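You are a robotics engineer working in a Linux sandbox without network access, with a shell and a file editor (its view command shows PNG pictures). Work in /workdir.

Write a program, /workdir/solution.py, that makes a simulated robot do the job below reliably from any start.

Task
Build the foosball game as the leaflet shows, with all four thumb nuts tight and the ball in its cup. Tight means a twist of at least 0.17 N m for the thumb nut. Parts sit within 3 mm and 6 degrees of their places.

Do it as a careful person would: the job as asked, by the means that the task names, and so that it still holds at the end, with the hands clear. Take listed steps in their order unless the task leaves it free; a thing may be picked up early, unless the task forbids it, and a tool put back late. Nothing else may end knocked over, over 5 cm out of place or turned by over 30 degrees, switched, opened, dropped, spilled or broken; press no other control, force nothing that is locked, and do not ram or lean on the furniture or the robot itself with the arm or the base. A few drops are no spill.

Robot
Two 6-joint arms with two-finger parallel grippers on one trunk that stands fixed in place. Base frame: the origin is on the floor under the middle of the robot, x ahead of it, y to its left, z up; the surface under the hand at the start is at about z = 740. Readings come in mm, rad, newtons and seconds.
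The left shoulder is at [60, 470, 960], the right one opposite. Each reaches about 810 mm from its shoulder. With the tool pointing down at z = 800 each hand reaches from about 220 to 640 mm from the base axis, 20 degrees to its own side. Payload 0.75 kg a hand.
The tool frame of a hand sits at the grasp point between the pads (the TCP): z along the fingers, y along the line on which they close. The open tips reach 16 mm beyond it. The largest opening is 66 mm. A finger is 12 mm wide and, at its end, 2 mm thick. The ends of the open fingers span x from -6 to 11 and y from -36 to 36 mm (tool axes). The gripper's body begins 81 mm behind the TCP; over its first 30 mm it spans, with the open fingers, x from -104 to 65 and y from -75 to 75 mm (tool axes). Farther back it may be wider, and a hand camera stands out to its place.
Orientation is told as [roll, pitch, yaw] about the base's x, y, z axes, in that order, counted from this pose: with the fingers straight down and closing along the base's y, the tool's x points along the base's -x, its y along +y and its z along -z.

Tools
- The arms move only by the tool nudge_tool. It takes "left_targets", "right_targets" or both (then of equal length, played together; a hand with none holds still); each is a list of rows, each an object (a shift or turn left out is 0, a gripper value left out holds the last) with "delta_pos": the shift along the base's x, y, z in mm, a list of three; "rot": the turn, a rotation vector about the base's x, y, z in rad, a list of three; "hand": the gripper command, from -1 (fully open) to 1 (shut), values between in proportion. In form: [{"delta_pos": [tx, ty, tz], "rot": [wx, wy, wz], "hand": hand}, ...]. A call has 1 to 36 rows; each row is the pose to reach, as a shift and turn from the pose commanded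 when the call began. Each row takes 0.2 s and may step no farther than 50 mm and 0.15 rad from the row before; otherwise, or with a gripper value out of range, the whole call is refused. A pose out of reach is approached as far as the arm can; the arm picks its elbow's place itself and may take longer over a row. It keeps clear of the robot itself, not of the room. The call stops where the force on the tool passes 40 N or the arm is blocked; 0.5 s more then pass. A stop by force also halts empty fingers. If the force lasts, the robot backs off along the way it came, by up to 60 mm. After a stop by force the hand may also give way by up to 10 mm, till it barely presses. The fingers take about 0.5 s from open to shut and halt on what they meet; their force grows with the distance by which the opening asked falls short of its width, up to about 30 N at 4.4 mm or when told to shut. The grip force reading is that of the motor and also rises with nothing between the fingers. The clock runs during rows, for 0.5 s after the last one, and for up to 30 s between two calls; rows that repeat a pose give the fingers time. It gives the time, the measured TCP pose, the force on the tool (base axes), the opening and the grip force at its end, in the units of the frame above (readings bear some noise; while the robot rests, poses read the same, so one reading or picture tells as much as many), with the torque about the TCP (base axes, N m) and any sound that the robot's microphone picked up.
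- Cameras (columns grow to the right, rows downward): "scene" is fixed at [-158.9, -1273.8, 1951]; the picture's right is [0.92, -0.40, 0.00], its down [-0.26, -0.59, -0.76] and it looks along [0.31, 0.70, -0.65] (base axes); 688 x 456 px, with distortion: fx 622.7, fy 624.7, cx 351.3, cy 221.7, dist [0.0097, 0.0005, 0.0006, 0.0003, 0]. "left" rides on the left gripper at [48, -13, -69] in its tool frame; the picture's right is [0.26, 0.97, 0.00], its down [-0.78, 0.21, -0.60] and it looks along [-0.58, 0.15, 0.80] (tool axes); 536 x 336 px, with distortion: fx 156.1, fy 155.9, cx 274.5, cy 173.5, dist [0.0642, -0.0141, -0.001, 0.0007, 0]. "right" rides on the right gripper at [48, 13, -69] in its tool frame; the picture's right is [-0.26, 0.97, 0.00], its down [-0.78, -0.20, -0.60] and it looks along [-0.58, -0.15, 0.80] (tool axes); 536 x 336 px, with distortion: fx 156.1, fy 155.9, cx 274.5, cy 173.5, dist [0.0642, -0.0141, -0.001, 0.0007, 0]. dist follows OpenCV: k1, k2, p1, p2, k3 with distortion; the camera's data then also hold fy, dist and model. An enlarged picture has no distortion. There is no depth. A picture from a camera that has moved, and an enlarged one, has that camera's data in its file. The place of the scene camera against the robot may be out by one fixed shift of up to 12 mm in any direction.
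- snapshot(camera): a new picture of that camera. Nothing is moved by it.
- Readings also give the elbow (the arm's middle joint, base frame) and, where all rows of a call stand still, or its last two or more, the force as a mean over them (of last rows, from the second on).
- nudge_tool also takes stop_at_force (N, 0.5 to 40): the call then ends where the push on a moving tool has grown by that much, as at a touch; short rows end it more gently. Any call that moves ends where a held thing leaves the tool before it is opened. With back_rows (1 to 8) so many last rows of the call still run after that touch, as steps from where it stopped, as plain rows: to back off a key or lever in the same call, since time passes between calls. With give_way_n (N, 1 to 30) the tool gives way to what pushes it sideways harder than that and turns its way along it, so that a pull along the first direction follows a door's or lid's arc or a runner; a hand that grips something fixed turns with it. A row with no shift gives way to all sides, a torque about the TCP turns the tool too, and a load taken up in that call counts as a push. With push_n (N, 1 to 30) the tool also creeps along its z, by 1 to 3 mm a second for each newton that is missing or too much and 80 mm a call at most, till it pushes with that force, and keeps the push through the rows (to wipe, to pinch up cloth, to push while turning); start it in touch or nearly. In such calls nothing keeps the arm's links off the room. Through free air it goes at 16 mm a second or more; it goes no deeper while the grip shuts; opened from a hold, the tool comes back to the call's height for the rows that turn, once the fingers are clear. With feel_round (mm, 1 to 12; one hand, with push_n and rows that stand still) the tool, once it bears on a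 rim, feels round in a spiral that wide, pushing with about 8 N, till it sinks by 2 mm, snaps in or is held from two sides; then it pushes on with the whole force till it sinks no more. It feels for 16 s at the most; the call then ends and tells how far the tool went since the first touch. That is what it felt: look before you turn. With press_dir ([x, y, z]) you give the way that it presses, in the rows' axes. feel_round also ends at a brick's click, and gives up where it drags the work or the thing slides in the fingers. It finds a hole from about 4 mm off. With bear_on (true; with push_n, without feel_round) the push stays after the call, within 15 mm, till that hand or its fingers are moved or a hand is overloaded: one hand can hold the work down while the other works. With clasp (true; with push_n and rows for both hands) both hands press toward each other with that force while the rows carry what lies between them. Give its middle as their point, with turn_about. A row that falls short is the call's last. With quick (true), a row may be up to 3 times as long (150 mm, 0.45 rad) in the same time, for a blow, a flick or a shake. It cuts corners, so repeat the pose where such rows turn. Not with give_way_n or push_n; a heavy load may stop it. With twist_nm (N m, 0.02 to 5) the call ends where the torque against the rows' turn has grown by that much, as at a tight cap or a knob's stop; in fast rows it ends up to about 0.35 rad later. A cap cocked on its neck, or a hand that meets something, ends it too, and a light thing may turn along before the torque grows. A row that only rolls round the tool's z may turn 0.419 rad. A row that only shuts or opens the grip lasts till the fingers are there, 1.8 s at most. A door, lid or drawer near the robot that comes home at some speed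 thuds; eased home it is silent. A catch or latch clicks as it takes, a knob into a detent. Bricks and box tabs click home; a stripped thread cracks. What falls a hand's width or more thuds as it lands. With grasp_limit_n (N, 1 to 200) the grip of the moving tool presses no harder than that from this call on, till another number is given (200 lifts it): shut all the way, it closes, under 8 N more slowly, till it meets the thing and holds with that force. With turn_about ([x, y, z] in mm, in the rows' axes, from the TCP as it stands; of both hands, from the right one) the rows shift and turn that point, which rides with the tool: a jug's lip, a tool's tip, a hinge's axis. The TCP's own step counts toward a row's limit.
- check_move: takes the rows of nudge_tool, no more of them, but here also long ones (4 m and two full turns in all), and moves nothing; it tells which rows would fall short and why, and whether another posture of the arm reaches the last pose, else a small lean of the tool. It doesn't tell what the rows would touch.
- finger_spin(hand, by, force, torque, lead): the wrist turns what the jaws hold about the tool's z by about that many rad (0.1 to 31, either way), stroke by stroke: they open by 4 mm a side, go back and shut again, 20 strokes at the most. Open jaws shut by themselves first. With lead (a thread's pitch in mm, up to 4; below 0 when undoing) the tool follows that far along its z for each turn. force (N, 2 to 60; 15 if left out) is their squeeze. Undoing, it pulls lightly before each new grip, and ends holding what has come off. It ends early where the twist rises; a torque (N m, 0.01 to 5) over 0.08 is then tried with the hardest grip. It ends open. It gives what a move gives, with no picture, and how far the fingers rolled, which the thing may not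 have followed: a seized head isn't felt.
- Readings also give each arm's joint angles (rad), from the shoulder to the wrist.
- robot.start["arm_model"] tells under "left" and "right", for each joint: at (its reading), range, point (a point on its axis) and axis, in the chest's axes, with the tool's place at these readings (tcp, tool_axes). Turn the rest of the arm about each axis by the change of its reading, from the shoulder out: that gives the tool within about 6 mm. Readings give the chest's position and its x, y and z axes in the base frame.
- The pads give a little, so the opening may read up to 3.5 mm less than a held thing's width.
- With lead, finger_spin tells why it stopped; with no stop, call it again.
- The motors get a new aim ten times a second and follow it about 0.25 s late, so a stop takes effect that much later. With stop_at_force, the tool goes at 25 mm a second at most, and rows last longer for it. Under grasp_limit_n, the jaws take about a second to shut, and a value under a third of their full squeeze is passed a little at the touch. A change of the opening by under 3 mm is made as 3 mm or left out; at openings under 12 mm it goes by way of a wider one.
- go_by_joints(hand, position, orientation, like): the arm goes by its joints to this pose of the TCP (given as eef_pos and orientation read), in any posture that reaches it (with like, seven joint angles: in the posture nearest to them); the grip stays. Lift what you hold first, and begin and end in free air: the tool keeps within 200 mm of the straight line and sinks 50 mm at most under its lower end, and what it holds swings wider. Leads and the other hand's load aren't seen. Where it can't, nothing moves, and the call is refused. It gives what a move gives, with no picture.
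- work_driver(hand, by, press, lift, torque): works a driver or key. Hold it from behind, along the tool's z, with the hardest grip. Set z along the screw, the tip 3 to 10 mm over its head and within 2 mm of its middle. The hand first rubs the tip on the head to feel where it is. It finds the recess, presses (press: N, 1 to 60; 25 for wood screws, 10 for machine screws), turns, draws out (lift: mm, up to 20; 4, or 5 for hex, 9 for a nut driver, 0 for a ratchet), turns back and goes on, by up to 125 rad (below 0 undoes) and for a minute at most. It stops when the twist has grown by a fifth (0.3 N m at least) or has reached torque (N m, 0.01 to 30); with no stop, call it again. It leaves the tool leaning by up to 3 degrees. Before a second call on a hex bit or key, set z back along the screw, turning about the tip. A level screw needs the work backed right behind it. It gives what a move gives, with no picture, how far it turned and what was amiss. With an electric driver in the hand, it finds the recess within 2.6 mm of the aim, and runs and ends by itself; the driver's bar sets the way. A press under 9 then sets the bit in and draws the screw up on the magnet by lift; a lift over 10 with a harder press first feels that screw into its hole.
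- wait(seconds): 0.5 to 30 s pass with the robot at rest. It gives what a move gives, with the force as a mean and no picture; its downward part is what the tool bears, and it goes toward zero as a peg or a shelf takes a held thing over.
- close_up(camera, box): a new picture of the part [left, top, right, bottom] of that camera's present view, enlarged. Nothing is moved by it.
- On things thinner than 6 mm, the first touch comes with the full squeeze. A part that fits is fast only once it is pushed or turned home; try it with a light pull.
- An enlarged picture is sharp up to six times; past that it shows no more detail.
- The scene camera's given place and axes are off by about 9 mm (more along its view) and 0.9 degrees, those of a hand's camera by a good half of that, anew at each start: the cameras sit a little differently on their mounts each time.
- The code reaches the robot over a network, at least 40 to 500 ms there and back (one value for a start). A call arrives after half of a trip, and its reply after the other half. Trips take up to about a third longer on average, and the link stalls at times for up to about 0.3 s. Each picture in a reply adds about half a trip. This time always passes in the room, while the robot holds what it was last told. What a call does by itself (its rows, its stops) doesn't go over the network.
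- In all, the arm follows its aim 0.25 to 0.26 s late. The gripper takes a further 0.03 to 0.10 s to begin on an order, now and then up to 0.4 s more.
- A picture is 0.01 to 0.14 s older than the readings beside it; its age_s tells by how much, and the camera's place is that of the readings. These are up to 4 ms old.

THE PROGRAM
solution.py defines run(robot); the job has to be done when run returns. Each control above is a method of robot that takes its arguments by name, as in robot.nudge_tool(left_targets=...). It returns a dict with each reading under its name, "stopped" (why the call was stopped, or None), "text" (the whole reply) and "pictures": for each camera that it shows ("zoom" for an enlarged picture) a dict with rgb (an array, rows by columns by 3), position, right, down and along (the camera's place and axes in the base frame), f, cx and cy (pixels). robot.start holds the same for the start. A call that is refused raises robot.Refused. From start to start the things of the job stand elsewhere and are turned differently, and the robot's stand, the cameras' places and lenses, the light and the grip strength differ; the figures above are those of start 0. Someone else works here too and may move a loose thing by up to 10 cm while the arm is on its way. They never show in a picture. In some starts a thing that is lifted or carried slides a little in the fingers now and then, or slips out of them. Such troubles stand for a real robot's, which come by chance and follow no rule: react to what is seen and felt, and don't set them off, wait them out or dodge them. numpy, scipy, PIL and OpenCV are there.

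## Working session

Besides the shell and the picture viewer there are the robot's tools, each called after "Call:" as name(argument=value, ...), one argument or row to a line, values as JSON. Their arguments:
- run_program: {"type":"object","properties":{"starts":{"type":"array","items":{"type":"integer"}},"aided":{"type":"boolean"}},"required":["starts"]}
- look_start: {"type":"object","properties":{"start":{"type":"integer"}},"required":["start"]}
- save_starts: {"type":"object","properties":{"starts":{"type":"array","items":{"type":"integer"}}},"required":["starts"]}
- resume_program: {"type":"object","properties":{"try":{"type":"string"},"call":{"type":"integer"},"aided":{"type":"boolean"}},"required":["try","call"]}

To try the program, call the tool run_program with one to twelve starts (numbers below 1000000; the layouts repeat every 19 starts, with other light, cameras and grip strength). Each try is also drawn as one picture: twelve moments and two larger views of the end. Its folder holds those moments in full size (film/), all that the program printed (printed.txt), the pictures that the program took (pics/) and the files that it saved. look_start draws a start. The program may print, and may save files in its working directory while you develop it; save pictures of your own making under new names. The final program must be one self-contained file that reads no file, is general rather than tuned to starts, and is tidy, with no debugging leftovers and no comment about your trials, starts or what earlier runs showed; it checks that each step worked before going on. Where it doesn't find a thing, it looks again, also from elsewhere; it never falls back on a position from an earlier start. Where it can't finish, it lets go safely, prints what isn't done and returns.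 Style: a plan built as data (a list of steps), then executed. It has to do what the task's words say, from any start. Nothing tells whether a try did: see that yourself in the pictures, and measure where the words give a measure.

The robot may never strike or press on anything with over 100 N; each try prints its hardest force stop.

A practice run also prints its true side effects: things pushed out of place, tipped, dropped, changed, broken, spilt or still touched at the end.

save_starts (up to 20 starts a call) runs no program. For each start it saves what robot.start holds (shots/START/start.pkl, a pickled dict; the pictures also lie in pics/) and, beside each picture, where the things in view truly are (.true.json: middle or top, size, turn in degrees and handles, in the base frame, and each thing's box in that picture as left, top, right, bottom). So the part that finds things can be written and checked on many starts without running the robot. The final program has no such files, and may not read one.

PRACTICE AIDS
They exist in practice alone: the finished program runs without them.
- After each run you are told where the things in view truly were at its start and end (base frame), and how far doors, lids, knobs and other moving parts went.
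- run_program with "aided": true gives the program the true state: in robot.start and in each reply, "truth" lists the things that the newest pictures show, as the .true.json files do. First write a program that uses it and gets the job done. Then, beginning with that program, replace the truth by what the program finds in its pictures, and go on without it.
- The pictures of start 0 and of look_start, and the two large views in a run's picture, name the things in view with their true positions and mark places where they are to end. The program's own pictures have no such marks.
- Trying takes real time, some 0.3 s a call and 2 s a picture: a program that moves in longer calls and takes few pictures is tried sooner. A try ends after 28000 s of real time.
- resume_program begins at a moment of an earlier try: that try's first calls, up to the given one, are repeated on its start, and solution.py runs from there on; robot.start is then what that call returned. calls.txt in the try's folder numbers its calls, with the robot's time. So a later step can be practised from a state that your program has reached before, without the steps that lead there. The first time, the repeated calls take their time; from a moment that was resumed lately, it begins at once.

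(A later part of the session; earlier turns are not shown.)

Call:
run_program(
  starts=[127,143,180,138,141,150,147,148,133,134,135,140],
)

```text
start 127: the program ran to its end; ended at 2982 s after 1648 calls; force stops 0; side effects: none; picture: runs/068_start127/film.png
truly, at the start (base frame, mm): foosball cabinet middle [466.0, -43.0, 791.0], turned -172.0 degrees; red keeper rod middle [403.0, 372.0, 787.0], turned -77.0 degrees; blue forward rod middle [460.0, 331.0, 787.0], turned 103.0 degrees; red forward rod middle [427.0, 269.0, 787.0], turned -77.0 degrees; blue keeper rod middle [484.0, 228.0, 787.0], turned 103.0 degrees; side rail middle [481.0, -279.0, 762.0], turned -3.0 degrees; goal middle [454.0, -375.0, 773.0], turned -93.0 degrees; red score bar middle [516.0, -411.0, 760.0], turned -3.0 degrees; side rail middle [479.0, -323.0, 762.0], turned -3.0 degrees; goal middle [460.0, -434.0, 773.0], turned 2.0 degrees; blue score bar middle [562.0, -414.0, 760.0], turned -3.0 degrees; yellow ball middle [408.0, -499.0, 749.0], turned 95.0 degrees; thumb nut middle [348.0, -372.0, 756.0], turned -93.0 degrees; thumb nut middle [342.0, -469.0, 756.0], turned -58.0 degrees; thumb nut middle [393.0, -374.0, 756.0], turned -93.0 degrees; thumb nut middle [406.0, -441.0, 756.0], turned 77.0 degrees
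truly, at the end (base frame, mm): foosball cabinet middle [369.0, -63.0, 791.0], turned -70.0 degrees; red keeper rod middle [323.0, 31.0, 803.0], turned -70.0 degrees; blue forward rod middle [391.0, -19.0, 803.0], turned 110.0 degrees; red forward rod middle [372.0, -97.0, 803.0], turned -69.0 degrees; blue keeper rod middle [440.0, -150.0, 803.0], turned 110.0 degrees; side rail middle [307.0, -85.0, 828.0], turned -70.0 degrees; goal middle [328.0, 84.0, 789.0], turned 111.0 degrees; red score bar middle [332.0, 75.0, 834.0], turned -70.0 degrees; side rail middle [455.0, -31.0, 828.0], turned 111.0 degrees; goal middle [433.0, -200.0, 789.0], turned -70.0 degrees; blue score bar middle [430.0, -191.0, 834.0], turned 110.0 degrees; yellow ball middle [289.0, -92.0, 807.0], turned -118.0 degrees; thumb nut middle [283.0, -20.0, 842.0], turned 103.0 degrees; thumb nut middle [431.0, 35.0, 842.0], turned 82.0 degrees; thumb nut middle [331.0, -151.0, 842.0], turned -42.0 degrees; thumb nut middle [480.0, -96.0, 842.0], turned 19.0 degrees
red score bar: the right hand is not near its aim

start 143: the program ran to its end; ended at 2532 s after 1495 calls; force stops 0; side effects: none; picture: runs/068_start143/film.png
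truly, at the start (base frame, mm): foosball cabinet middle [534.0, -66.0, 791.0], turned -88.0 degrees; red keeper rod middle [476.0, 334.0, 787.0], turned -94.0 degrees; blue forward rod middle [518.0, 278.0, 787.0], turned 86.0 degrees; red forward rod middle [468.0, 229.0, 787.0], turned -94.0 degrees; blue keeper rod middle [511.0, 173.0, 787.0], turned 86.0 degrees; side rail middle [500.0, -293.0, 762.0], turned 0.0 degrees; goal middle [469.0, -397.0, 773.0], turned 164.0 degrees; red score bar middle [478.0, -502.0, 752.0], turned 89.0 degrees; side rail middle [500.0, -337.0, 762.0], turned 0.0 degrees; goal middle [478.0, -456.0, 773.0], turned -90.0 degrees; blue score bar middle [562.0, -408.0, 760.0], turned -96.0 degrees; yellow ball middle [554.0, -457.0, 757.0], turned 31.0 degrees; thumb nut middle [373.0, -486.0, 756.0], turned 178.0 degrees; thumb nut middle [384.0, -383.0, 756.0], turned 100.0 degrees; thumb nut middle [630.0, -507.0, 751.0], turned -10.0 degrees; thumb nut middle [417.0, -448.0, 756.0], turned -90.0 degrees
truly, at the end (base frame, mm): foosball cabinet middle [449.0, -92.0, 791.0], turned -55.0 degrees; red keeper rod middle [383.0, -12.0, 803.0], turned -55.0 degrees; blue forward rod middle [460.0, -43.0, 803.0], turned 125.0 degrees; red forward rod middle [461.0, -124.0, 803.0], turned -55.0 degrees; blue keeper rod middle [542.0, -156.0, 803.0], turned 125.0 degrees; side rail middle [525.0, -39.0, 828.0], turned 125.0 degrees; goal middle [548.0, -207.0, 789.0], turned -55.0 degrees; red score bar middle [379.0, 31.0, 834.0], turned -55.0 degrees; side rail middle [396.0, -129.0, 828.0], turned -55.0 degrees; goal middle [373.0, 40.0, 789.0], turned 125.0 degrees; blue score bar middle [543.0, -199.0, 834.0], turned -55.0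 degrees; yellow ball middle [381.0, -140.0, 807.0], turned 148.0 degrees; thumb nut middle [565.0, -95.0, 842.0], turned 11.0 degrees; thumb nut middle [437.0, -187.0, 842.0], turned -167.0 degrees; thumb nut middle [484.0, 19.0, 842.0], turned 46.0 degrees; thumb nut middle [356.0, -73.0, 842.0], turned -175.0 degrees
blue keeper rod: the blue keeper rod can't be seated as it is held

start 180: the program ran to its end; ended at 3165 s after 1956 calls; force stops 0; side effects: none; picture: runs/068_start180/film.png
truly, at the start (base frame, mm): foosball cabinet middle [601.0, -65.0, 791.0], turned 174.0 degrees; red keeper rod middle [532.0, 398.0, 787.0], turned -87.0 degrees; blue forward rod middle [581.0, 347.0, 787.0], turned 93.0 degrees; red forward rod middle [537.0, 293.0, 787.0], turned -87.0 degrees; blue keeper rod middle [586.0, 242.0, 787.0], turned 93.0 degrees; side rail middle [490.0, -242.0, 761.0], turned -4.0 degrees; goal middle [528.0, -340.0, 773.0], turned -90.0 degrees; red score bar middle [592.0, -373.0, 760.0], turned 0.0 degrees; side rail middle [550.0, -287.0, 762.0], turned 0.0 degrees; goal middle [525.0, -396.0, 773.0], turned -176.0 degrees; blue score bar middle [667.0, -390.0, 760.0], turned -89.0 degrees; yellow ball middle [687.0, -451.0, 749.0], turned 151.0 degrees; thumb nut middle [425.0, -367.0, 756.0], turned -168.0 degrees; thumb nut middle [453.0, -458.0, 751.0], turned -175.0 degrees; thumb nut middle [504.0, -454.0, 748.0], turned -113.0 degrees; thumb nut middle [467.0, -398.0, 756.0], turned -90.0 degrees
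truly, at the end (base frame, mm): foosball cabinet middle [511.0, 4.0, 791.0], turned 151.0 degrees; red keeper rod middle [606.0, -36.0, 803.0], turned 151.0 degrees; blue forward rod middle [526.0, -44.0, 803.0], turned -29.0 degrees; red forward rod middle [486.0, 28.0, 803.0], turned 151.0 degrees; blue keeper rod middle [405.0, 25.0, 803.0], turned -29.0 degrees; side rail middle [541.0, 61.0, 828.0], turned 151.0 degrees; goal middle [637.0, -81.0, 789.0], turned -29.0 degrees; red score bar middle [628.0, -76.0, 834.0], turned -29.0 degrees; side rail middle [465.0, -76.0, 828.0], turned -29.0 degrees; goal middle [372.0, 66.0, 789.0], turned 151.0 degrees; blue score bar middle [382.0, 61.0, 834.0], turned -29.0 degrees; yellow ball middle [687.0, -451.0, 749.0], turned 151.0 degrees; thumb nut middle [527.0, -111.0, 842.0], turned -142.0 degrees; thumb nut middle [481.0, 95.0, 842.0], turned -94.0 degrees; thumb nut middle [604.0, 27.0, 842.0], turned 73.0 degrees; thumb nut middle [404.0, -43.0, 842.0], turned 148.0 degrees
ball in its cup: no hand can bring a ball to its seat
ball in its cup: no hand can bring a ball to its seat
ball in its cup: no hand can bring a ball to its seat
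ball in its cup: no hand can bring a ball to its seat
ball in its cup: no hand can bring a ball to its seat
ball in its cup: no hand can bring a ball to its seat
ball in its cup: no hand can bring a ball to its seat
ball in its cup: no hand can bring a ball to its seat
ball in its cup: no hand can bring a ball to its seat
ball in its cup: no hand can bring a ball to its seat
ball in its cup: no hand can bring a ball to its seat
ball in its cup: no hand can bring a ball to its seat
not done: ball in its cup

start 138: the program ran to its end; ended at 3617 s after 2235 calls; force stops 1, the hardest at 40 N; side effects: none; picture: runs/068_start138/film.png
truly, at the start (base frame, mm): foosball cabinet middle [546.0, 20.0, 791.0], turned -178.0 degrees; red keeper rod middle [514.0, 475.0, 787.0], turned -99.0 degrees; blue forward rod middle [552.0, 415.0, 787.0], turned 81.0 degrees; red forward rod middle [499.0, 371.0, 787.0], turned -99.0 degrees; blue keeper rod middle [536.0, 312.0, 787.0], turned 81.0 degrees; side rail middle [500.0, -133.0, 762.0], turned -1.0 degrees; goal middle [475.0, -229.0, 773.0], turned -91.0 degrees; red score bar middle [538.0, -264.0, 760.0], turned -1.0 degrees; side rail middle [499.0, -177.0, 762.0], turned -1.0 degrees; goal middle [473.0, -295.0, 773.0], turned -91.0 degrees; blue score bar middle [584.0, -265.0, 760.0], turned -1.0 degrees; yellow ball middle [631.0, -263.0, 758.0], turned -91.0 degrees; thumb nut middle [369.0, -229.0, 756.0], turned -91.0 degrees; thumb nut middle [357.0, -351.0, 748.0], turned 48.0 degrees; thumb nut middle [414.0, -345.0, 751.0], turned -7.0 degrees; thumb nut middle [416.0, -252.0, 756.0], turned -54.0 degrees
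truly, at the end (base frame, mm): foosball cabinet middle [447.0, 67.0, 791.0], turned -44.0 degrees; red keeper rod middle [364.0, 135.0, 803.0], turned -45.0 degrees; blue forward rod middle [450.0, 117.0, 803.0], turned 135.0 degrees; red forward rod middle [464.0, 36.0, 803.0], turned -44.0 degrees; blue keeper rod middle [547.0, 21.0, 803.0], turned 135.0 degrees; side rail middle [400.0, 21.0, 828.0], turned 136.0 degrees; goal middle [564.0, -30.0, 789.0], turned -44.0 degrees; red score bar middle [356.0, 176.0, 834.0], turned -44.0 degrees; side rail middle [512.0, 132.0, 828.0], turned 135.0 degrees; goal middle [349.0, 183.0, 789.0], turned 136.0 degrees; blue score bar middle [557.0, -22.0, 834.0], turned -44.0 degrees; yellow ball middle [386.0, 5.0, 807.0], turned -111.0 degrees; thumb nut middle [562.0, 84.0, 842.0], turned 134.0 degrees; thumb nut middle [351.0, 69.0, 842.0], turned -105.0 degrees; thumb nut middle [462.0, 182.0, 842.0], turned -130.0 degrees; thumb nut middle [451.0, -29.0, 842.0], turned -164.0 degrees
goal at the red end: the left hand is held up
blue forward rod: the left arm was stopped: stopped in row 5 (left hand): the held thing left the tool; the commanded pose is now the measured one
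nut at the blue end, plain side: the right arm was stopped: stopped in row 5 (right hand): the force on the tool passed its limit at 40 N (the readings are from after the stop); the commanded pose is now the measured one

start 141: the program ran to its end; ended at 2696 s after 1432 calls; force stops 0; side effects: none; picture: runs/068_start141/film.png
truly, at the start (base frame, mm): foosball cabinet middle [446.0, -68.0, 791.0], turned -95.0 degrees; red keeper rod middle [375.0, 348.0, 787.0], turned -92.0 degrees; blue forward rod middle [420.0, 293.0, 787.0], turned 88.0 degrees; red forward rod middle [372.0, 243.0, 787.0], turned -92.0 degrees; blue keeper rod middle [417.0, 188.0, 787.0], turned 88.0 degrees; side rail middle [400.0, -293.0, 762.0], turned 0.0 degrees; goal middle [378.0, -390.0, 773.0], turned -90.0 degrees; red score bar middle [442.0, -423.0, 760.0], turned 0.0 degrees; side rail middle [400.0, -337.0, 762.0], turned 0.0 degrees; goal middle [391.0, -482.0, 773.0], turned 134.0 degrees; blue score bar middle [489.0, -478.0, 760.0], turned -173.0 degrees; yellow ball middle [535.0, -420.0, 758.0], turned -90.0 degrees; thumb nut middle [260.0, -408.0, 756.0], turned -68.0 degrees; thumb nut middle [264.0, -503.0, 748.0], turned -154.0 degrees; thumb nut middle [313.0, -500.0, 750.0], turned -74.0 degrees; thumb nut middle [317.0, -418.0, 756.0], turned -33.0 degrees
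truly, at the end (base frame, mm): foosball cabinet middle [343.0, -48.0, 791.0], turned -82.0 degrees; red keeper rod middle [318.0, 52.0, 803.0], turned -82.0 degrees; blue forward rod middle [376.0, -10.0, 803.0], turned 98.0 degrees; red forward rod middle [340.0, -85.0, 803.0], turned -82.0 degrees; blue keeper rod middle [395.0, -149.0, 803.0], turned 98.0 degrees; side rail middle [435.0, -34.0, 828.0], turned -82.0 degrees; goal middle [335.0, 104.0, 789.0], turned 98.0 degrees; red score bar middle [336.0, 93.0, 834.0], turned 98.0 degrees; side rail middle [279.0, -56.0, 828.0], turned -82.0 degrees; goal middle [378.0, -196.0, 789.0], turned -82.0 degrees; blue score bar middle [377.0, -185.0, 834.0], turned 98.0 degrees; yellow ball middle [260.0, -61.0, 807.0], turned -164.0 degrees; thumb nut middle [445.0, -104.0, 842.0], turned 160.0 degrees; thumb nut middle [424.0, 35.0, 842.0], turned -7.0 degrees; thumb nut middle [288.0, -127.0, 842.0], turned 18.0 degrees; thumb nut middle [268.0, 12.0, 842.0], turned -159.0 degrees
nut at the blue end, cup's side: the right arm does not reach its aim

start 150: the program ran to its end; ended at 3750 s after 1953 calls; force stops 0; side effects: none; picture: runs/068_start150/film.png
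truly, at the start (base frame, mm): foosball cabinet middle [530.0, 100.0, 791.0], turned 3.0 degrees; red keeper rod middle [512.0, 481.0, 787.0], turned -79.0 degrees; blue forward rod middle [568.0, 438.0, 787.0], turned 101.0 degrees; red forward rod middle [533.0, 378.0, 787.0], turned -79.0 degrees; blue keeper rod middle [588.0, 335.0, 787.0], turned 101.0 degrees; side rail middle [502.0, -135.0, 760.0], turned 4.0 degrees; goal middle [516.0, -240.0, 773.0], turned -93.0 degrees; red score bar middle [577.0, -277.0, 760.0], turned -3.0 degrees; side rail middle [541.0, -189.0, 762.0], turned -3.0 degrees; goal middle [511.0, -306.0, 773.0], turned -93.0 degrees; blue score bar middle [623.0, -280.0, 760.0], turned -3.0 degrees; yellow ball middle [670.0, -280.0, 758.0], turned -93.0 degrees; thumb nut middle [410.0, -236.0, 756.0], turned -93.0 degrees; thumb nut middle [406.0, -292.0, 756.0], turned -93.0 degrees; thumb nut middle [422.0, -344.0, 750.0], turned -105.0 degrees; thumb nut middle [451.0, -294.0, 756.0], turned -93.0 degrees
truly, at the end (base frame, mm): foosball cabinet middle [490.0, -18.0, 791.0], turned -8.0 degrees; red keeper rod middle [383.0, -12.0, 803.0], turned -9.0 degrees; blue forward rod middle [463.0, 21.0, 803.0], turned 171.0 degrees; red forward rod middle [524.0, -33.0, 803.0], turned -8.0 degrees; blue keeper rod middle [597.0, 3.0, 803.0], turned 172.0 degrees; side rail middle [504.0, 73.0, 828.0], turned -8.0 degrees; goal middle [642.0, -27.0, 789.0], turned -8.0 degrees; red score bar middle [353.0, 16.0, 834.0], turned 172.0 degrees; side rail middle [480.0, -84.0, 828.0], turned -9.0 degrees; goal middle [342.0, 17.0, 789.0], turned 172.0 degrees; blue score bar middle [631.0, -25.0, 834.0], turned -8.0 degrees;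 yellow ball middle [478.0, -102.0, 807.0], turned -56.0 degrees; thumb nut middle [434.0, 83.0, 842.0], turned 142.0 degrees; thumb nut middle [573.0, 63.0, 842.0], turned -74.0 degrees; thumb nut middle [550.0, -93.0, 842.0], turned -30.0 degrees; thumb nut middle [411.0, -73.0, 842.0], turned 44.0 degrees

start 147: the program ran to its end; ended at 2441 s after 1606 calls; force stops 0; side effects: none; picture: runs/068_start147/film.png
truly, at the start (base frame, mm): foosball cabinet middle [507.0, -42.0, 791.0], turned 2.0 degrees; red keeper rod middle [467.0, 424.0, 787.0], turned -109.0 degrees; blue forward rod middle [493.0, 359.0, 787.0], turned 71.0 degrees; red forward rod middle [433.0, 325.0, 787.0], turned -109.0 degrees; blue keeper rod middle [459.0, 260.0, 787.0], turned 71.0 degrees; side rail middle [450.0, -193.0, 762.0], turned 0.0 degrees; goal middle [428.0, -290.0, 773.0], turned -90.0 degrees; red score bar middle [492.0, -323.0, 760.0], turned 0.0 degrees; side rail middle [450.0, -237.0, 762.0], turned 0.0 degrees; goal middle [428.0, -356.0, 773.0], turned -90.0 degrees; blue score bar middle [538.0, -323.0, 760.0], turned 0.0 degrees; yellow ball middle [569.0, -404.0, 749.0], turned 161.0 degrees; thumb nut middle [314.0, -310.0, 756.0], turned -152.0 degrees; thumb nut middle [314.0, -414.0, 751.0], turned -5.0 degrees; thumb nut middle [367.0, -292.0, 756.0], turned -90.0 degrees; thumb nut middle [367.0, -348.0, 756.0], turned -90.0 degrees
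truly, at the end (base frame, mm): foosball cabinet middle [436.0, -8.0, 791.0], turned -32.0 degrees; red keeper rod middle [340.0, 40.0, 803.0], turned -32.0 degrees; blue forward rod middle [427.0, 41.0, 803.0], turned 148.0 degrees; red forward rod middle [459.0, -34.0, 803.0], turned -32.0 degrees; blue keeper rod middle [545.0, -34.0, 803.0], turned 148.0 degrees; side rail middle [401.0, -64.0, 828.0], turned 148.0 degrees; goal middle [314.0, 85.0, 789.0], turned 148.0 degrees; red score bar middle [323.0, 79.0, 834.0], turned 148.0 degrees; side rail middle [484.0, 70.0, 828.0], turned 148.0 degrees; goal middle [572.0, -77.0, 789.0], turned -32.0 degrees; blue score bar middle [563.0, -71.0, 834.0], turned -32.0 degrees; yellow ball middle [391.0, -79.0, 807.0], turned -57.0 degrees; thumb nut middle [544.0, 33.0, 842.0], turned -83.0 degrees; thumb nut middle [426.0, 108.0, 842.0], turned -130.0 degrees; thumb nut middle [460.0, -100.0, 842.0], turned -18.0 degrees; thumb nut middle [341.0, -26.0, 842.0], turned -126.0 degrees

start 148: the program ran to its end; ended at 2601 s after 1614 calls; force stops 0; side effects: none; picture: runs/068_start148/film.png
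truly, at the start (base frame, mm): foosball cabinet middle [480.0, 50.0, 791.0], turned 0.0 degrees; red keeper rod middle [450.0, 500.0, 787.0], turned -98.0 degrees; blue forward rod middle [488.0, 441.0, 787.0], turned 82.0 degrees; red forward rod middle [436.0, 396.0, 787.0], turned -98.0 degrees; blue keeper rod middle [474.0, 337.0, 787.0], turned 82.0 degrees; side rail middle [450.0, -143.0, 762.0], turned 0.0 degrees; goal middle [428.0, -240.0, 773.0], turned -90.0 degrees; red score bar middle [483.0, -336.0, 760.0], turned -177.0 degrees; side rail middle [450.0, -187.0, 762.0], turned 0.0 degrees; goal middle [428.0, -306.0, 773.0], turned -90.0 degrees; blue score bar middle [580.0, -367.0, 748.0], turned 87.0 degrees; yellow ball middle [585.0, -270.0, 758.0], turned -90.0 degrees; thumb nut middle [368.0, -352.0, 748.0], turned -158.0 degrees; thumb nut middle [548.0, -265.0, 756.0], turned 175.0 degrees; thumb nut middle [494.0, -250.0, 756.0], turned 101.0 degrees; thumb nut middle [309.0, -352.0, 748.0], turned 94.0 degrees
truly, at the end (base frame, mm): foosball cabinet middle [389.0, 68.0, 791.0], turned 106.0 degrees; red keeper rod middle [427.0, -32.0, 803.0], turned 105.0 degrees; blue forward rod middle [365.0, 27.0, 803.0], turned -75.0 degrees; red forward rod middle [390.0, 103.0, 803.0], turned 105.0 degrees; blue keeper rod middle [325.0, 161.0, 803.0], turned -74.0 degrees; side rail middle [300.0, 44.0, 828.0], turned 106.0 degrees; goal middle [335.0, 210.0, 789.0], turned 106.0 degrees; red score bar middle [414.0, -71.0, 834.0], turned 106.0 degrees; side rail middle [452.0, 85.0, 828.0], turned 106.0 degrees; goal middle [417.0, -82.0, 789.0], turned -74.0 degrees; blue score bar middle [338.0, 200.0, 834.0], turned -75.0 degrees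; yellow ball middle [471.0, 90.0, 807.0], turned 111.0 degrees; thumb nut middle [281.0, 111.0, 842.0], turned 176.0 degrees; thumb nut middle [471.0, 18.0, 842.0], turned 116.0 degrees; thumb nut middle [319.0, -24.0, 842.0], turned -155.0 degrees; thumb nut middle [433.0, 153.0, 842.0], turned -105.0 degrees
red forward rod: the left arm was stopped: stopped in row 8 (left hand): the held thing left the tool; the commanded pose is now the measured one

start 133: the program ran to its end; ended at 2785 s after 1659 calls; force stops 0; side effects: none; picture: runs/068_start133/film.png
truly, at the start (base frame, mm): foosball cabinet middle [446.0, -6.0, 791.0], turned -179.0 degrees; red keeper rod middle [369.0, 383.0, 787.0], turned -90.0 degrees; blue forward rod middle [403.0, 444.0, 771.0], turned -79.0 degrees; red forward rod middle [369.0, 278.0, 787.0], turned -90.0 degrees; blue keeper rod middle [415.0, 225.0, 787.0], turned 90.0 degrees; side rail middle [468.0, -196.0, 746.0], turned 1.0 degrees; goal middle [378.0, -340.0, 773.0], turned -90.0 degrees; red score bar middle [442.0, -373.0, 760.0], turned 0.0 degrees; side rail middle [400.0, -287.0, 762.0], turned 0.0 degrees; goal middle [378.0, -406.0, 773.0], turned -90.0 degrees; blue score bar middle [488.0, -373.0, 760.0], turned 0.0 degrees; yellow ball middle [535.0, -370.0, 758.0], turned -90.0 degrees; thumb nut middle [308.0, -450.0, 750.0], turned -9.0 degrees; thumb nut middle [272.0, -398.0, 756.0], turned -90.0 degrees; thumb nut middle [317.0, -342.0, 756.0], turned -90.0 degrees; thumb nut middle [543.0, -448.0, 751.0], turned 123.0 degrees
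truly, at the end (base frame, mm): foosball cabinet middle [358.0, -108.0, 791.0], turned -179.0 degrees; red keeper rod middle [464.0, -96.0, 803.0], turned -179.0 degrees; blue forward rod middle [395.0, -143.0, 803.0], turned 1.0 degrees; red forward rod middle [325.0, -98.0, 803.0], turned -179.0 degrees; blue keeper rod middle [256.0, -147.0, 803.0], turned 1.0 degrees; side rail middle [357.0, -42.0, 828.0], turned -179.0 degrees; goal middle [207.0, -124.0, 789.0], turned -179.0 degrees; red score bar middle [498.0, -119.0, 834.0], turned -179.0 degrees; side rail middle [359.0, -200.0, 828.0], turned -178.0 degrees; goal middle [509.0, -118.0, 789.0], turned 1.0 degrees; blue score bar middle [218.0, -124.0, 834.0], turned -179.0 degrees; thumb nut middle [430.0, -199.0, 842.0], turned 69.0 degrees; thumb nut middle [286.0, -44.0, 842.0], turned 6.0 degrees; thumb nut middle [290.0, -202.0, 842.0], turned 80.0 degrees; thumb nut middle [426.0, -41.0, 842.0], turned -79.0 degrees; foosball parts board middle [399.0, -327.0, 748.0], turned -90.0 degrees
red score bar: the right hand is not near its aim
red score bar: the red score bar can't be seated as it is held

start 134: the program ran to its end; ended at 3342 s after 1793 calls; force stops 0; side effects: none; picture: runs/068_start134/film.png
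truly, at the start (base frame, mm): foosball cabinet middle [466.0, 2.0, 791.0], turned -16.0 degrees; red keeper rod middle [447.0, 439.0, 787.0], turned -92.0 degrees; blue forward rod middle [492.0, 384.0, 787.0], turned 88.0 degrees; red forward rod middle [444.0, 334.0, 787.0], turned -92.0 degrees; blue keeper rod middle [489.0, 279.0, 787.0], turned 88.0 degrees; side rail middle [490.0, -183.0, 762.0], turned -4.0 degrees; goal middle [428.0, -290.0, 773.0], turned -90.0 degrees; red score bar middle [492.0, -323.0, 760.0], turned 0.0 degrees; side rail middle [450.0, -237.0, 762.0], turned 0.0 degrees; goal middle [428.0, -356.0, 773.0], turned -90.0 degrees; blue score bar middle [538.0, -323.0, 760.0], turned 0.0 degrees; yellow ball middle [568.0, -306.0, 757.0], turned 86.0 degrees; thumb nut middle [322.0, -371.0, 756.0], turned 109.0 degrees; thumb nut middle [592.0, -385.0, 756.0], turned 148.0 degrees; thumb nut middle [263.0, -248.0, 751.0], turned 100.0 degrees; thumb nut middle [416.0, -404.0, 748.0], turned 68.0 degrees
truly, at the end (base frame, mm): foosball cabinet middle [436.0, -2.0, 791.0], turned -37.0 degrees; red keeper rod middle [348.0, 53.0, 803.0], turned -38.0 degrees; blue forward rod middle [431.0, 47.0, 803.0], turned 142.0 degrees; red forward rod middle [457.0, -30.0, 803.0], turned -37.0 degrees; blue keeper rod middle [544.0, -38.0, 803.0], turned 143.0 degrees; side rail middle [491.0, 72.0, 828.0], turned 143.0 degrees; goal middle [323.0, 101.0, 789.0], turned 143.0 degrees; red score bar middle [332.0, 94.0, 834.0], turned 143.0 degrees; side rail middle [395.0, -55.0, 828.0], turned 143.0 degrees; goal middle [564.0, -83.0, 789.0], turned -37.0 degrees; blue score bar middle [556.0, -77.0, 834.0], turned -37.0 degrees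; yellow ball middle [382.0, -71.0, 807.0], turned -32.0 degrees; thumb nut middle [340.0, -12.0, 842.0], turned -12.0 degrees; thumb nut middle [452.0, -97.0, 842.0], turned 96.0 degrees; thumb nut middle [436.0, 114.0, 842.0], turned 97.0 degrees; thumb nut middle [547.0, 29.0, 842.0], turned 31.0 degrees
red score bar: the red score bar can't be seated as it is held
blue score bar: the blue score bar is not in its seat
ball in its cup: the ball can't be seated as it is held
ball in its cup: the ball can't be seated as it is held
ball in its cup: the ball can't be seated as it is held

start 135: the program ran to its end; ended at 2526 s after 1580 calls; force stops 0; side effects: none; picture: runs/068_start135/film.png
truly, at the start (base frame, mm): foosball cabinet middle [456.0, 30.0, 791.0], turned 175.0 degrees; red keeper rod middle [356.0, 433.0, 787.0], turned -79.0 degrees; blue forward rod middle [411.0, 390.0, 787.0], turned 101.0 degrees; red forward rod middle [376.0, 330.0, 787.0], turned -79.0 degrees; blue keeper rod middle [431.0, 287.0, 787.0], turned 101.0 degrees; side rail middle [408.0, -173.0, 762.0], turned -6.0 degrees; goal middle [376.0, -267.0, 773.0], turned -96.0 degrees; red score bar middle [435.0, -307.0, 760.0], turned -6.0 degrees; side rail middle [403.0, -217.0, 762.0], turned -6.0 degrees; goal middle [368.0, -333.0, 773.0], turned -96.0 degrees; blue score bar middle [481.0, -312.0, 760.0], turned -6.0 degrees; yellow ball middle [528.0, -315.0, 758.0], turned -97.0 degrees; thumb nut middle [270.0, -257.0, 756.0], turned -96.0 degrees; thumb nut middle [260.0, -327.0, 756.0], turned 5.0 degrees; thumb nut middle [277.0, -390.0, 748.0], turned 0.0 degrees; thumb nut middle [308.0, -318.0, 756.0], turned -96.0 degrees
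truly, at the end (base frame, mm): foosball cabinet middle [369.0, 68.0, 791.0], turned 79.0 degrees; red keeper rod middle [358.0, -36.0, 803.0], turned 79.0 degrees; blue forward rod middle [326.0, 43.0, 803.0], turned -101.0 degrees; red forward rod middle [386.0, 102.0, 803.0], turned 79.0 degrees; blue keeper rod middle [353.0, 177.0, 803.0], turned -101.0 degrees; side rail middle [433.0, 56.0, 828.0], turned -101.0 degrees; goal middle [326.0, -78.0, 789.0], turned -101.0 degrees; red score bar middle [328.0, -68.0, 834.0], turned 79.0 degrees; side rail middle [278.0, 86.0, 828.0], turned 78.0 degrees; goal middle [385.0, 219.0, 789.0], turned 79.0 degrees; blue score bar middle [383.0, 209.0, 834.0], turned 79.0 degrees; yellow ball middle [453.0, 52.0, 807.0], turned 7.0 degrees; thumb nut middle [420.0, -14.0, 842.0], turned 141.0 degrees; thumb nut middle [447.0, 124.0, 842.0], turned -62.0 degrees; thumb nut middle [292.0, 154.0, 842.0], turned -119.0 degrees; thumb nut middle [265.0, 17.0, 842.0], turned 92.0 degrees

start 140: the program ran to its end; ended at 2390 s after 1288 calls; force stops 0; side effects: none; picture: runs/068_start140/film.png
truly, at the start (base frame, mm): foosball cabinet middle [420.0, -17.0, 791.0], turned -90.0 degrees; red keeper rod middle [370.0, 399.0, 787.0], turned -93.0 degrees; blue forward rod middle [413.0, 343.0, 787.0], turned 87.0 degrees; red forward rod middle [364.0, 294.0, 787.0], turned -93.0 degrees; blue keeper rod middle [407.0, 238.0, 787.0], turned 87.0 degrees; side rail middle [400.0, -243.0, 762.0], turned 0.0 degrees; goal middle [378.0, -340.0, 773.0], turned -90.0 degrees; red score bar middle [442.0, -373.0, 760.0], turned 0.0 degrees; side rail middle [422.0, -275.0, 762.0], turned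 0.0 degrees; goal middle [378.0, -406.0, 773.0], turned -90.0 degrees; blue score bar middle [488.0, -373.0, 760.0], turned 0.0 degrees; yellow ball middle [535.0, -370.0, 758.0], turned -90.0 degrees; thumb nut middle [272.0, -342.0, 756.0], turned -90.0 degrees; thumb nut middle [273.0, -454.0, 748.0], turned 11.0 degrees; thumb nut middle [533.0, -438.0, 756.0], turned 117.0 degrees; thumb nut middle [312.0, -362.0, 756.0], turned 71.0 degrees
truly, at the end (base frame, mm): foosball cabinet middle [351.0, -40.0, 791.0], turned -81.0 degrees; red keeper rod middle [327.0, 60.0, 803.0], turned -81.0 degrees; blue forward rod middle [382.0, -2.0, 803.0], turned 99.0 degrees; red forward rod middle [349.0, -78.0, 803.0], turned -81.0 degrees; blue keeper rod middle [404.0, -136.0, 803.0], turned 99.0 degrees; side rail middle [442.0, -26.0, 828.0], turned 99.0 degrees; goal middle [388.0, -188.0, 789.0], turned -81.0 degrees; red score bar middle [343.0, 101.0, 834.0], turned -81.0 degrees; side rail middle [286.0, -51.0, 828.0], turned 99.0 degrees; goal middle [340.0, 112.0, 789.0], turned 99.0 degrees; blue score bar middle [387.0, -177.0, 834.0], turned -81.0 degrees; yellow ball middle [269.0, -54.0, 807.0], turned -59.0 degrees; thumb nut middle [276.0, 19.0, 842.0], turned -160.0 degrees; thumb nut middle [432.0, 43.0, 842.0], turned 158.0 degrees; thumb nut middle [453.0, -95.0, 842.0], turned -113.0 degrees; thumb nut middle [297.0, -120.0, 842.0], turned -68.0 degrees
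```

```bash
cd /workdir && cmp solution.py /tmp/sol_067.py && ls runs | grep 068 && cat src/k_legs.py
```

```text
068_start127
068_start133
068_start134
068_start135
068_start138
068_start140
068_start141
068_start143
068_start147
068_start148
068_start150
068_start180


# ---------------------------------------------------------------- choosing grasps

STEEP, STEEPEST, STEEPEST_RIGHTING = 37 * DEG, 46 * DEG, 60 * DEG
RELAY_COST, MOST_WEIGHED = 3.0, 150000
TUMBLES = np.array([pose(rotation=turn(axis * DEG)) for axis in grid((-10, 0, 10), range(-24, 25, 8), [0])])


class Grasps:
    """Tool poses in a thing's frame, with the width between the fingers and a cost for each."""

    def __init__(self, tools, widths, costs):
        self.tools, self.widths, self.costs = np.array(tools), np.array(widths, float), np.array(costs, float)


@functools.lru_cache(maxsize=None)
def grasps_of(kind):
    """All ways to hold a kind. It costs extra where the camera misses its marks, or can't tell a nut's tilt."""
    rows = []
    for (point, line, width, cost), side, angle in itertools.product(kind.grips, SIDES, range(0, 360, 9)):
        upright = -unit(EZ - line * line[2]) if abs(line[2]) < 0.999 else EY
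        fingers = turn(line * angle * DEG) @ upright
        rotation = np.column_stack([np.cross(side * line, fingers), side * line, fingers])
        if (kind.rests @ fingers).min() > -math.cos(STEEPEST_RIGHTING):
            continue
        for beyond, extra in ((8.0, 0.0), (4.5, 0.3)):
            tool = pose(point - rotation @ (PAD - EZ * beyond), rotation)
            points = apply(tool, np.vstack([opened(width + 3), BODY_POINTS]))
            if kind.shape.clearance(points, 2).min() > 0.5:
                x, _, z = (apply(inverse(tool), np.reshape(kind.marks, (-1, 3))) - CAMERA).T
                unseen = len(x) and not ((x < 0.08 * z) & (x > -0.45 * z)).any()
                head_on = np.interp(unit(apply(tool, CAMERA) - point)[2], np.cos([26 * DEG, 12 * DEG]), (0, 3)) * (kind is NUT)
                rows.append((tool, width, cost + extra + 1.5 * unseen + head_on))
    return Grasps(*zip(*rows))


class Ends:
    """For each grasp, the best of some poses of a thing: its cost, the pose, and the opening to use there.

    `margin` is the reach to spare that is wanted, as the thing may come to sit askew in the fingers.
    """

    def __init__(self, arm, grasps, poses, costs, relief, wanted=True, steepest=STEEPEST, margin=1.0):
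        upright = -np.einsum("pk,gk->pg", poses[:, 2, :3], grasps.tools[:, :3, 2])
        place, grasp = np.nonzero((upright > math.cos(steepest)) & wanted)
        tools = poses[place] @ grasps.tools[grasp]
        cost = np.broadcast_to(costs, len(poses))[place] + 0.8 * (np.arccos(upright[place, grasp].clip(0, 1)) / (25 * DEG)) ** 2
        if arm:
            room = np.minimum(arm.room(tools), arm.room(pose(EZ * 30) @ tools) + 3)
            cost = cost + np.interp(room, (0, margin, margin + 14), (1 + 0.3 * margin, 1, 0))
            tight = cramped(tools, 16)
            cost[tight] += np.where(cramped(tools[tight]), np.inf, 1.5)
            cost[room < 0] = np.inf
        keep = np.isfinite(cost)
        place, grasp, tools, cost = place[keep], grasp[keep], tools[keep], cost[keep]
        openings = np.minimum(grasps.widths[grasp] + [[11.0], [5.0]], OPEN)
        near = np.array([snags(relief, tools, openings[0]), snags(relief, tools, openings[1]) + 0.7])
        cost, opening = cost + near.min(0), np.choose(near.argmin(0), openings)
        self.all = grasp, tools, cost
        order = np.argsort(-cost)
        self.cost, self.opening = np.full(len(grasps.tools), np.inf), np.zeros(len(grasps.tools))
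        self.pose = np.zeros_like(grasps.tools)
        self.cost[grasp[order]], self.opening[grasp[order]], self.pose[grasp[order]] = cost[order], opening[order], poses[place[order]]

    @property
    def possible(self):
        return np.isfinite(self.cost)


class Leg:
    """One arm takes a thing with one grasp and puts it down: in its seat if `last`, else on the way."""

    def __init__(self, arm, thing, pick, drop, last, extra=0.0):
        grasps = grasps_of(thing.kind)
        costs = grasps.costs + pick.cost + drop.cost
        k = costs.argmin()
        self.arm, self.thing, self.last, self.cost = arm, thing, last, costs[k] + extra
        self.grasp, self.width, self.openings = grasps.tools[k], grasps.widths[k], (pick.opening[k], drop.opening[k])
        self.start, self.taking, self.end = thing.pose, inverse(thing.pose) @ pick.pose[k], drop.pose[k]

    @property
    def tool(self):
        """Where the hand has to be to take the thing as it lies now."""
        return self.thing.pose @ self.taking @ self.grasp


def takings(thing):
    """The poses that a thing may have once the fingers are shut on it, and their costs.

    Fingers that come a little askew to its flat sides turn it square to them.
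    """
    kind = thing.kind
    middle, cants = pose(kind.grips[0][0] * EZ), (0, -9, 9, -16, 16) if len(kind.rolls) == 1 and len(kind.twins) < 3 else (0,)
    poses = np.array([thing.pose @ middle @ pose(rotation=turn(EX * cant * DEG)) @ inverse(middle) for cant in cants])
    return (poses[:, None] @ kind.twins).reshape(-1, 4, 4), np.repeat(0.25 * np.abs(cants), len(kind.twins))


def seatings(kind, place, rolls):
    """The poses in which a thing may go into its seat, and their costs."""
    poses = (place @ kind.twins[:, None] @ rolls).reshape(-1, 4, 4)
    return poses, 6 * (1 - poses[:, 2, 2])


@functools.lru_cache(maxsize=None)
def footprint(kind, rest):
    """Points under a resting thing: where it needs support, and where it needs room."""
    corners = apply(kind.resting(kind.rests[rest]), kind.shape.corners)[:, :2]
    low, high = corners.min(0), corners.max(0)
    middle, half = (low + high) / 2, (high - low) / 2
    return [np.pad(grid(*(np.linspace(m - h, m + h, int(h / 3) + 2) for m, h in zip(middle, size))), ((0, 0), (0, 1)))
            for size in (0.75 * half, half + 4)]


def stretch(arm, places):
    """How far places on the table are beyond an arm's easy reach."""
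    return np.maximum(np.linalg.norm(places - arm.link.shoulder[:2], axis=1) - 530, 0)


def spots(kind, rest, relief, cabinet, preference, count):
    """Level places with room for a thing, the most preferred first, as poses of the support and costs."""
    places = grid(np.arange(200, 720, 7.0), np.arange(-560, 561, 7.0))
    chance = np.random.default_rng(0)
    places = places[np.argsort(preference(places) + chance.uniform(0, 45, len(places)))[:6000]]
    frames = levelled(cabinet) @ np.vstack([spins(24), spins(4), spins(4), spins(4)])[chance.integers(36, size=len(places))]
    frames[:, :2, 3] = places
    support, room = (carried(frames, points) for points in footprint(kind, rest))
    level, around = relief.under(support), relief.under(room, 2)
    frames[:, 2, 3] = level.max(1)
    good = (np.ptp(level, axis=1) < 1.5) & (around.max(1) < level.max(1) + 1.5) & (around.min(1) > TABLE - 5)
    good &= np.isin(np.rint((level.max(1) - TABLE) / 10), (0, 1, 3, 9))
    narrow = np.ptp(around, axis=1) > 3
    perches = [(cabinet @ step.seat @ pose(EZ * RAIL_HEIGHT), 4.0) for step in PLAN if step.kind is RAIL and kind in BARS.values()]
    perches = [perch for perch in perches if abs(relief.gap(apply(perch[0], footprint(kind, 0)[0]))) < 1.5 and not rest]
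    return perches + list(zip(frames[good], 2.5 * narrow[good]))[:count]


def leanings(kind, rest, righting):
    """Poses in which a thing may be let go so that it comes to this rest, and their costs."""
    poses, costs = [kind.resting(kind.rests[rest])], [0.0]
    axes = (EX,) if kind.shape.slender else (EX, EY)
    for side, axis, angle, rise in itertools.product(SIDES, axes, kind.leans * righting, (0, 4.5, 9)):
        poses.append(shifted(kind.resting(turn(side * axis * angle * DEG) @ kind.rests[rest]), EZ * rise))
        costs.append(1.5 + 0.3 * (angle - min(kind.leans)) + 0.04 * rise ** 2)
    return (kind.twins[:, None] @ np.array(poses)).reshape(-1, 4, 4), np.tile(costs, len(kind.twins))


def plan_leg(arms, table, thing, step, margin, avoid=(), relays=True):
    """The cheapest next leg that brings a thing to a step's seat, or nearer to it; or None.

    Grasps like those in `avoid` have failed before. A thing is righted well away from ledges, in case it rolls back.
    """
    kind, grasps, relief, cabinet = thing.kind, grasps_of(thing.kind), table.relief(thing), table.cabinet.pose
    righting = bool(thing.pose[2, 2] < 0.8)
    steepest = STEEPEST_RIGHTING if righting else STEEPEST
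    picks = {arm: Ends(arm, grasps, *takings(thing), relief, steepest=steepest) for arm in arms}
    for pick, failed in itertools.product(picks.values(), avoid):
        pick.cost += 2.0 * (np.abs(pick.pose @ grasps.tools - failed)[:, :3] < (0.3, 0.3, 0.3, 8)).all((1, 2))
    drops = {arm: Ends(arm, grasps, *seatings(kind, cabinet @ step.release, kind.rolls), relief, margin=margin) for arm in arms}
    legs = [Leg(arm, thing, picks[arm], drops[arm], True) for arm in arms]
    pairs = itertools.product((a for a in arms if picks[a].possible.any()), (a for a in arms if drops[a].possible.any()))
    for (first, second), rest in itertools.product(pairs, range(len(kind.rests))):
        if not relays or min(leg.cost for leg in legs) < RELAY_COST + 1.5:
            break
        lifted_out = rest > 0 and rest == kind.settled(thing.pose)[0] and min(leg.cost for leg in legs) > 25
        if rest and kind.rests[rest][2] < thing.pose[2, 2] + 0.5 and not lifted_out:
            continue

        def preference(places):
            return stretch(first, places) + stretch(second, places) + 0.1 * np.linalg.norm(places - thing.middle[:2], axis=1)

        poses, costs = leanings(kind, rest, righting and not lifted_out)
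        places = [(spot, narrow) for spot, narrow in spots(kind, rest, relief, cabinet, preference, 700)
                  if not righting or relief.under(spot[:3, 3], 50 * lifted_out) < TABLE + 12 + 10 * lifted_out
                  and relief.under(apply(spot, footprint(kind, rest)[0]), -20).min() > spot[2, 3] - 1.5]
        handlings, weighed = [], 0
        for count, (spot, narrow) in enumerate(places[:15 if lifted_out else 100 if righting else None]):
            least = min(leg.cost for leg in legs)
            if count > 20 and least < RELAY_COST + 0.03 * count or righting and weighed > MOST_WEIGHED:
                break
            there = Thing(kind, spot @ kind.resting(kind.rests[rest]))
            again = Ends(second, grasps, *takings(there), relief, drops[second].possible)
            onward = min(Leg(second, there, again, drops[second], True).cost, 10 + 3 * rest if righting else np.inf)
            extra = RELAY_COST + narrow + onward
            if extra + (min(handlings) if len(handlings) > 7 else 0) >= least:
                continue
            drop = Ends(first, grasps, spot @ poses, costs, relief, picks[first].possible, steepest, 8.0)
            weighed += len(drop.all[0])
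            if drop.cost.min() < GRAZE + 3 * righting:
                legs.append(Leg(first, thing, picks[first], drop, False, extra))
                handlings.append(legs[-1].cost - extra)
    best = min(legs, key=lambda leg: leg.cost)
    return best if np.isfinite(best.cost) else None
```

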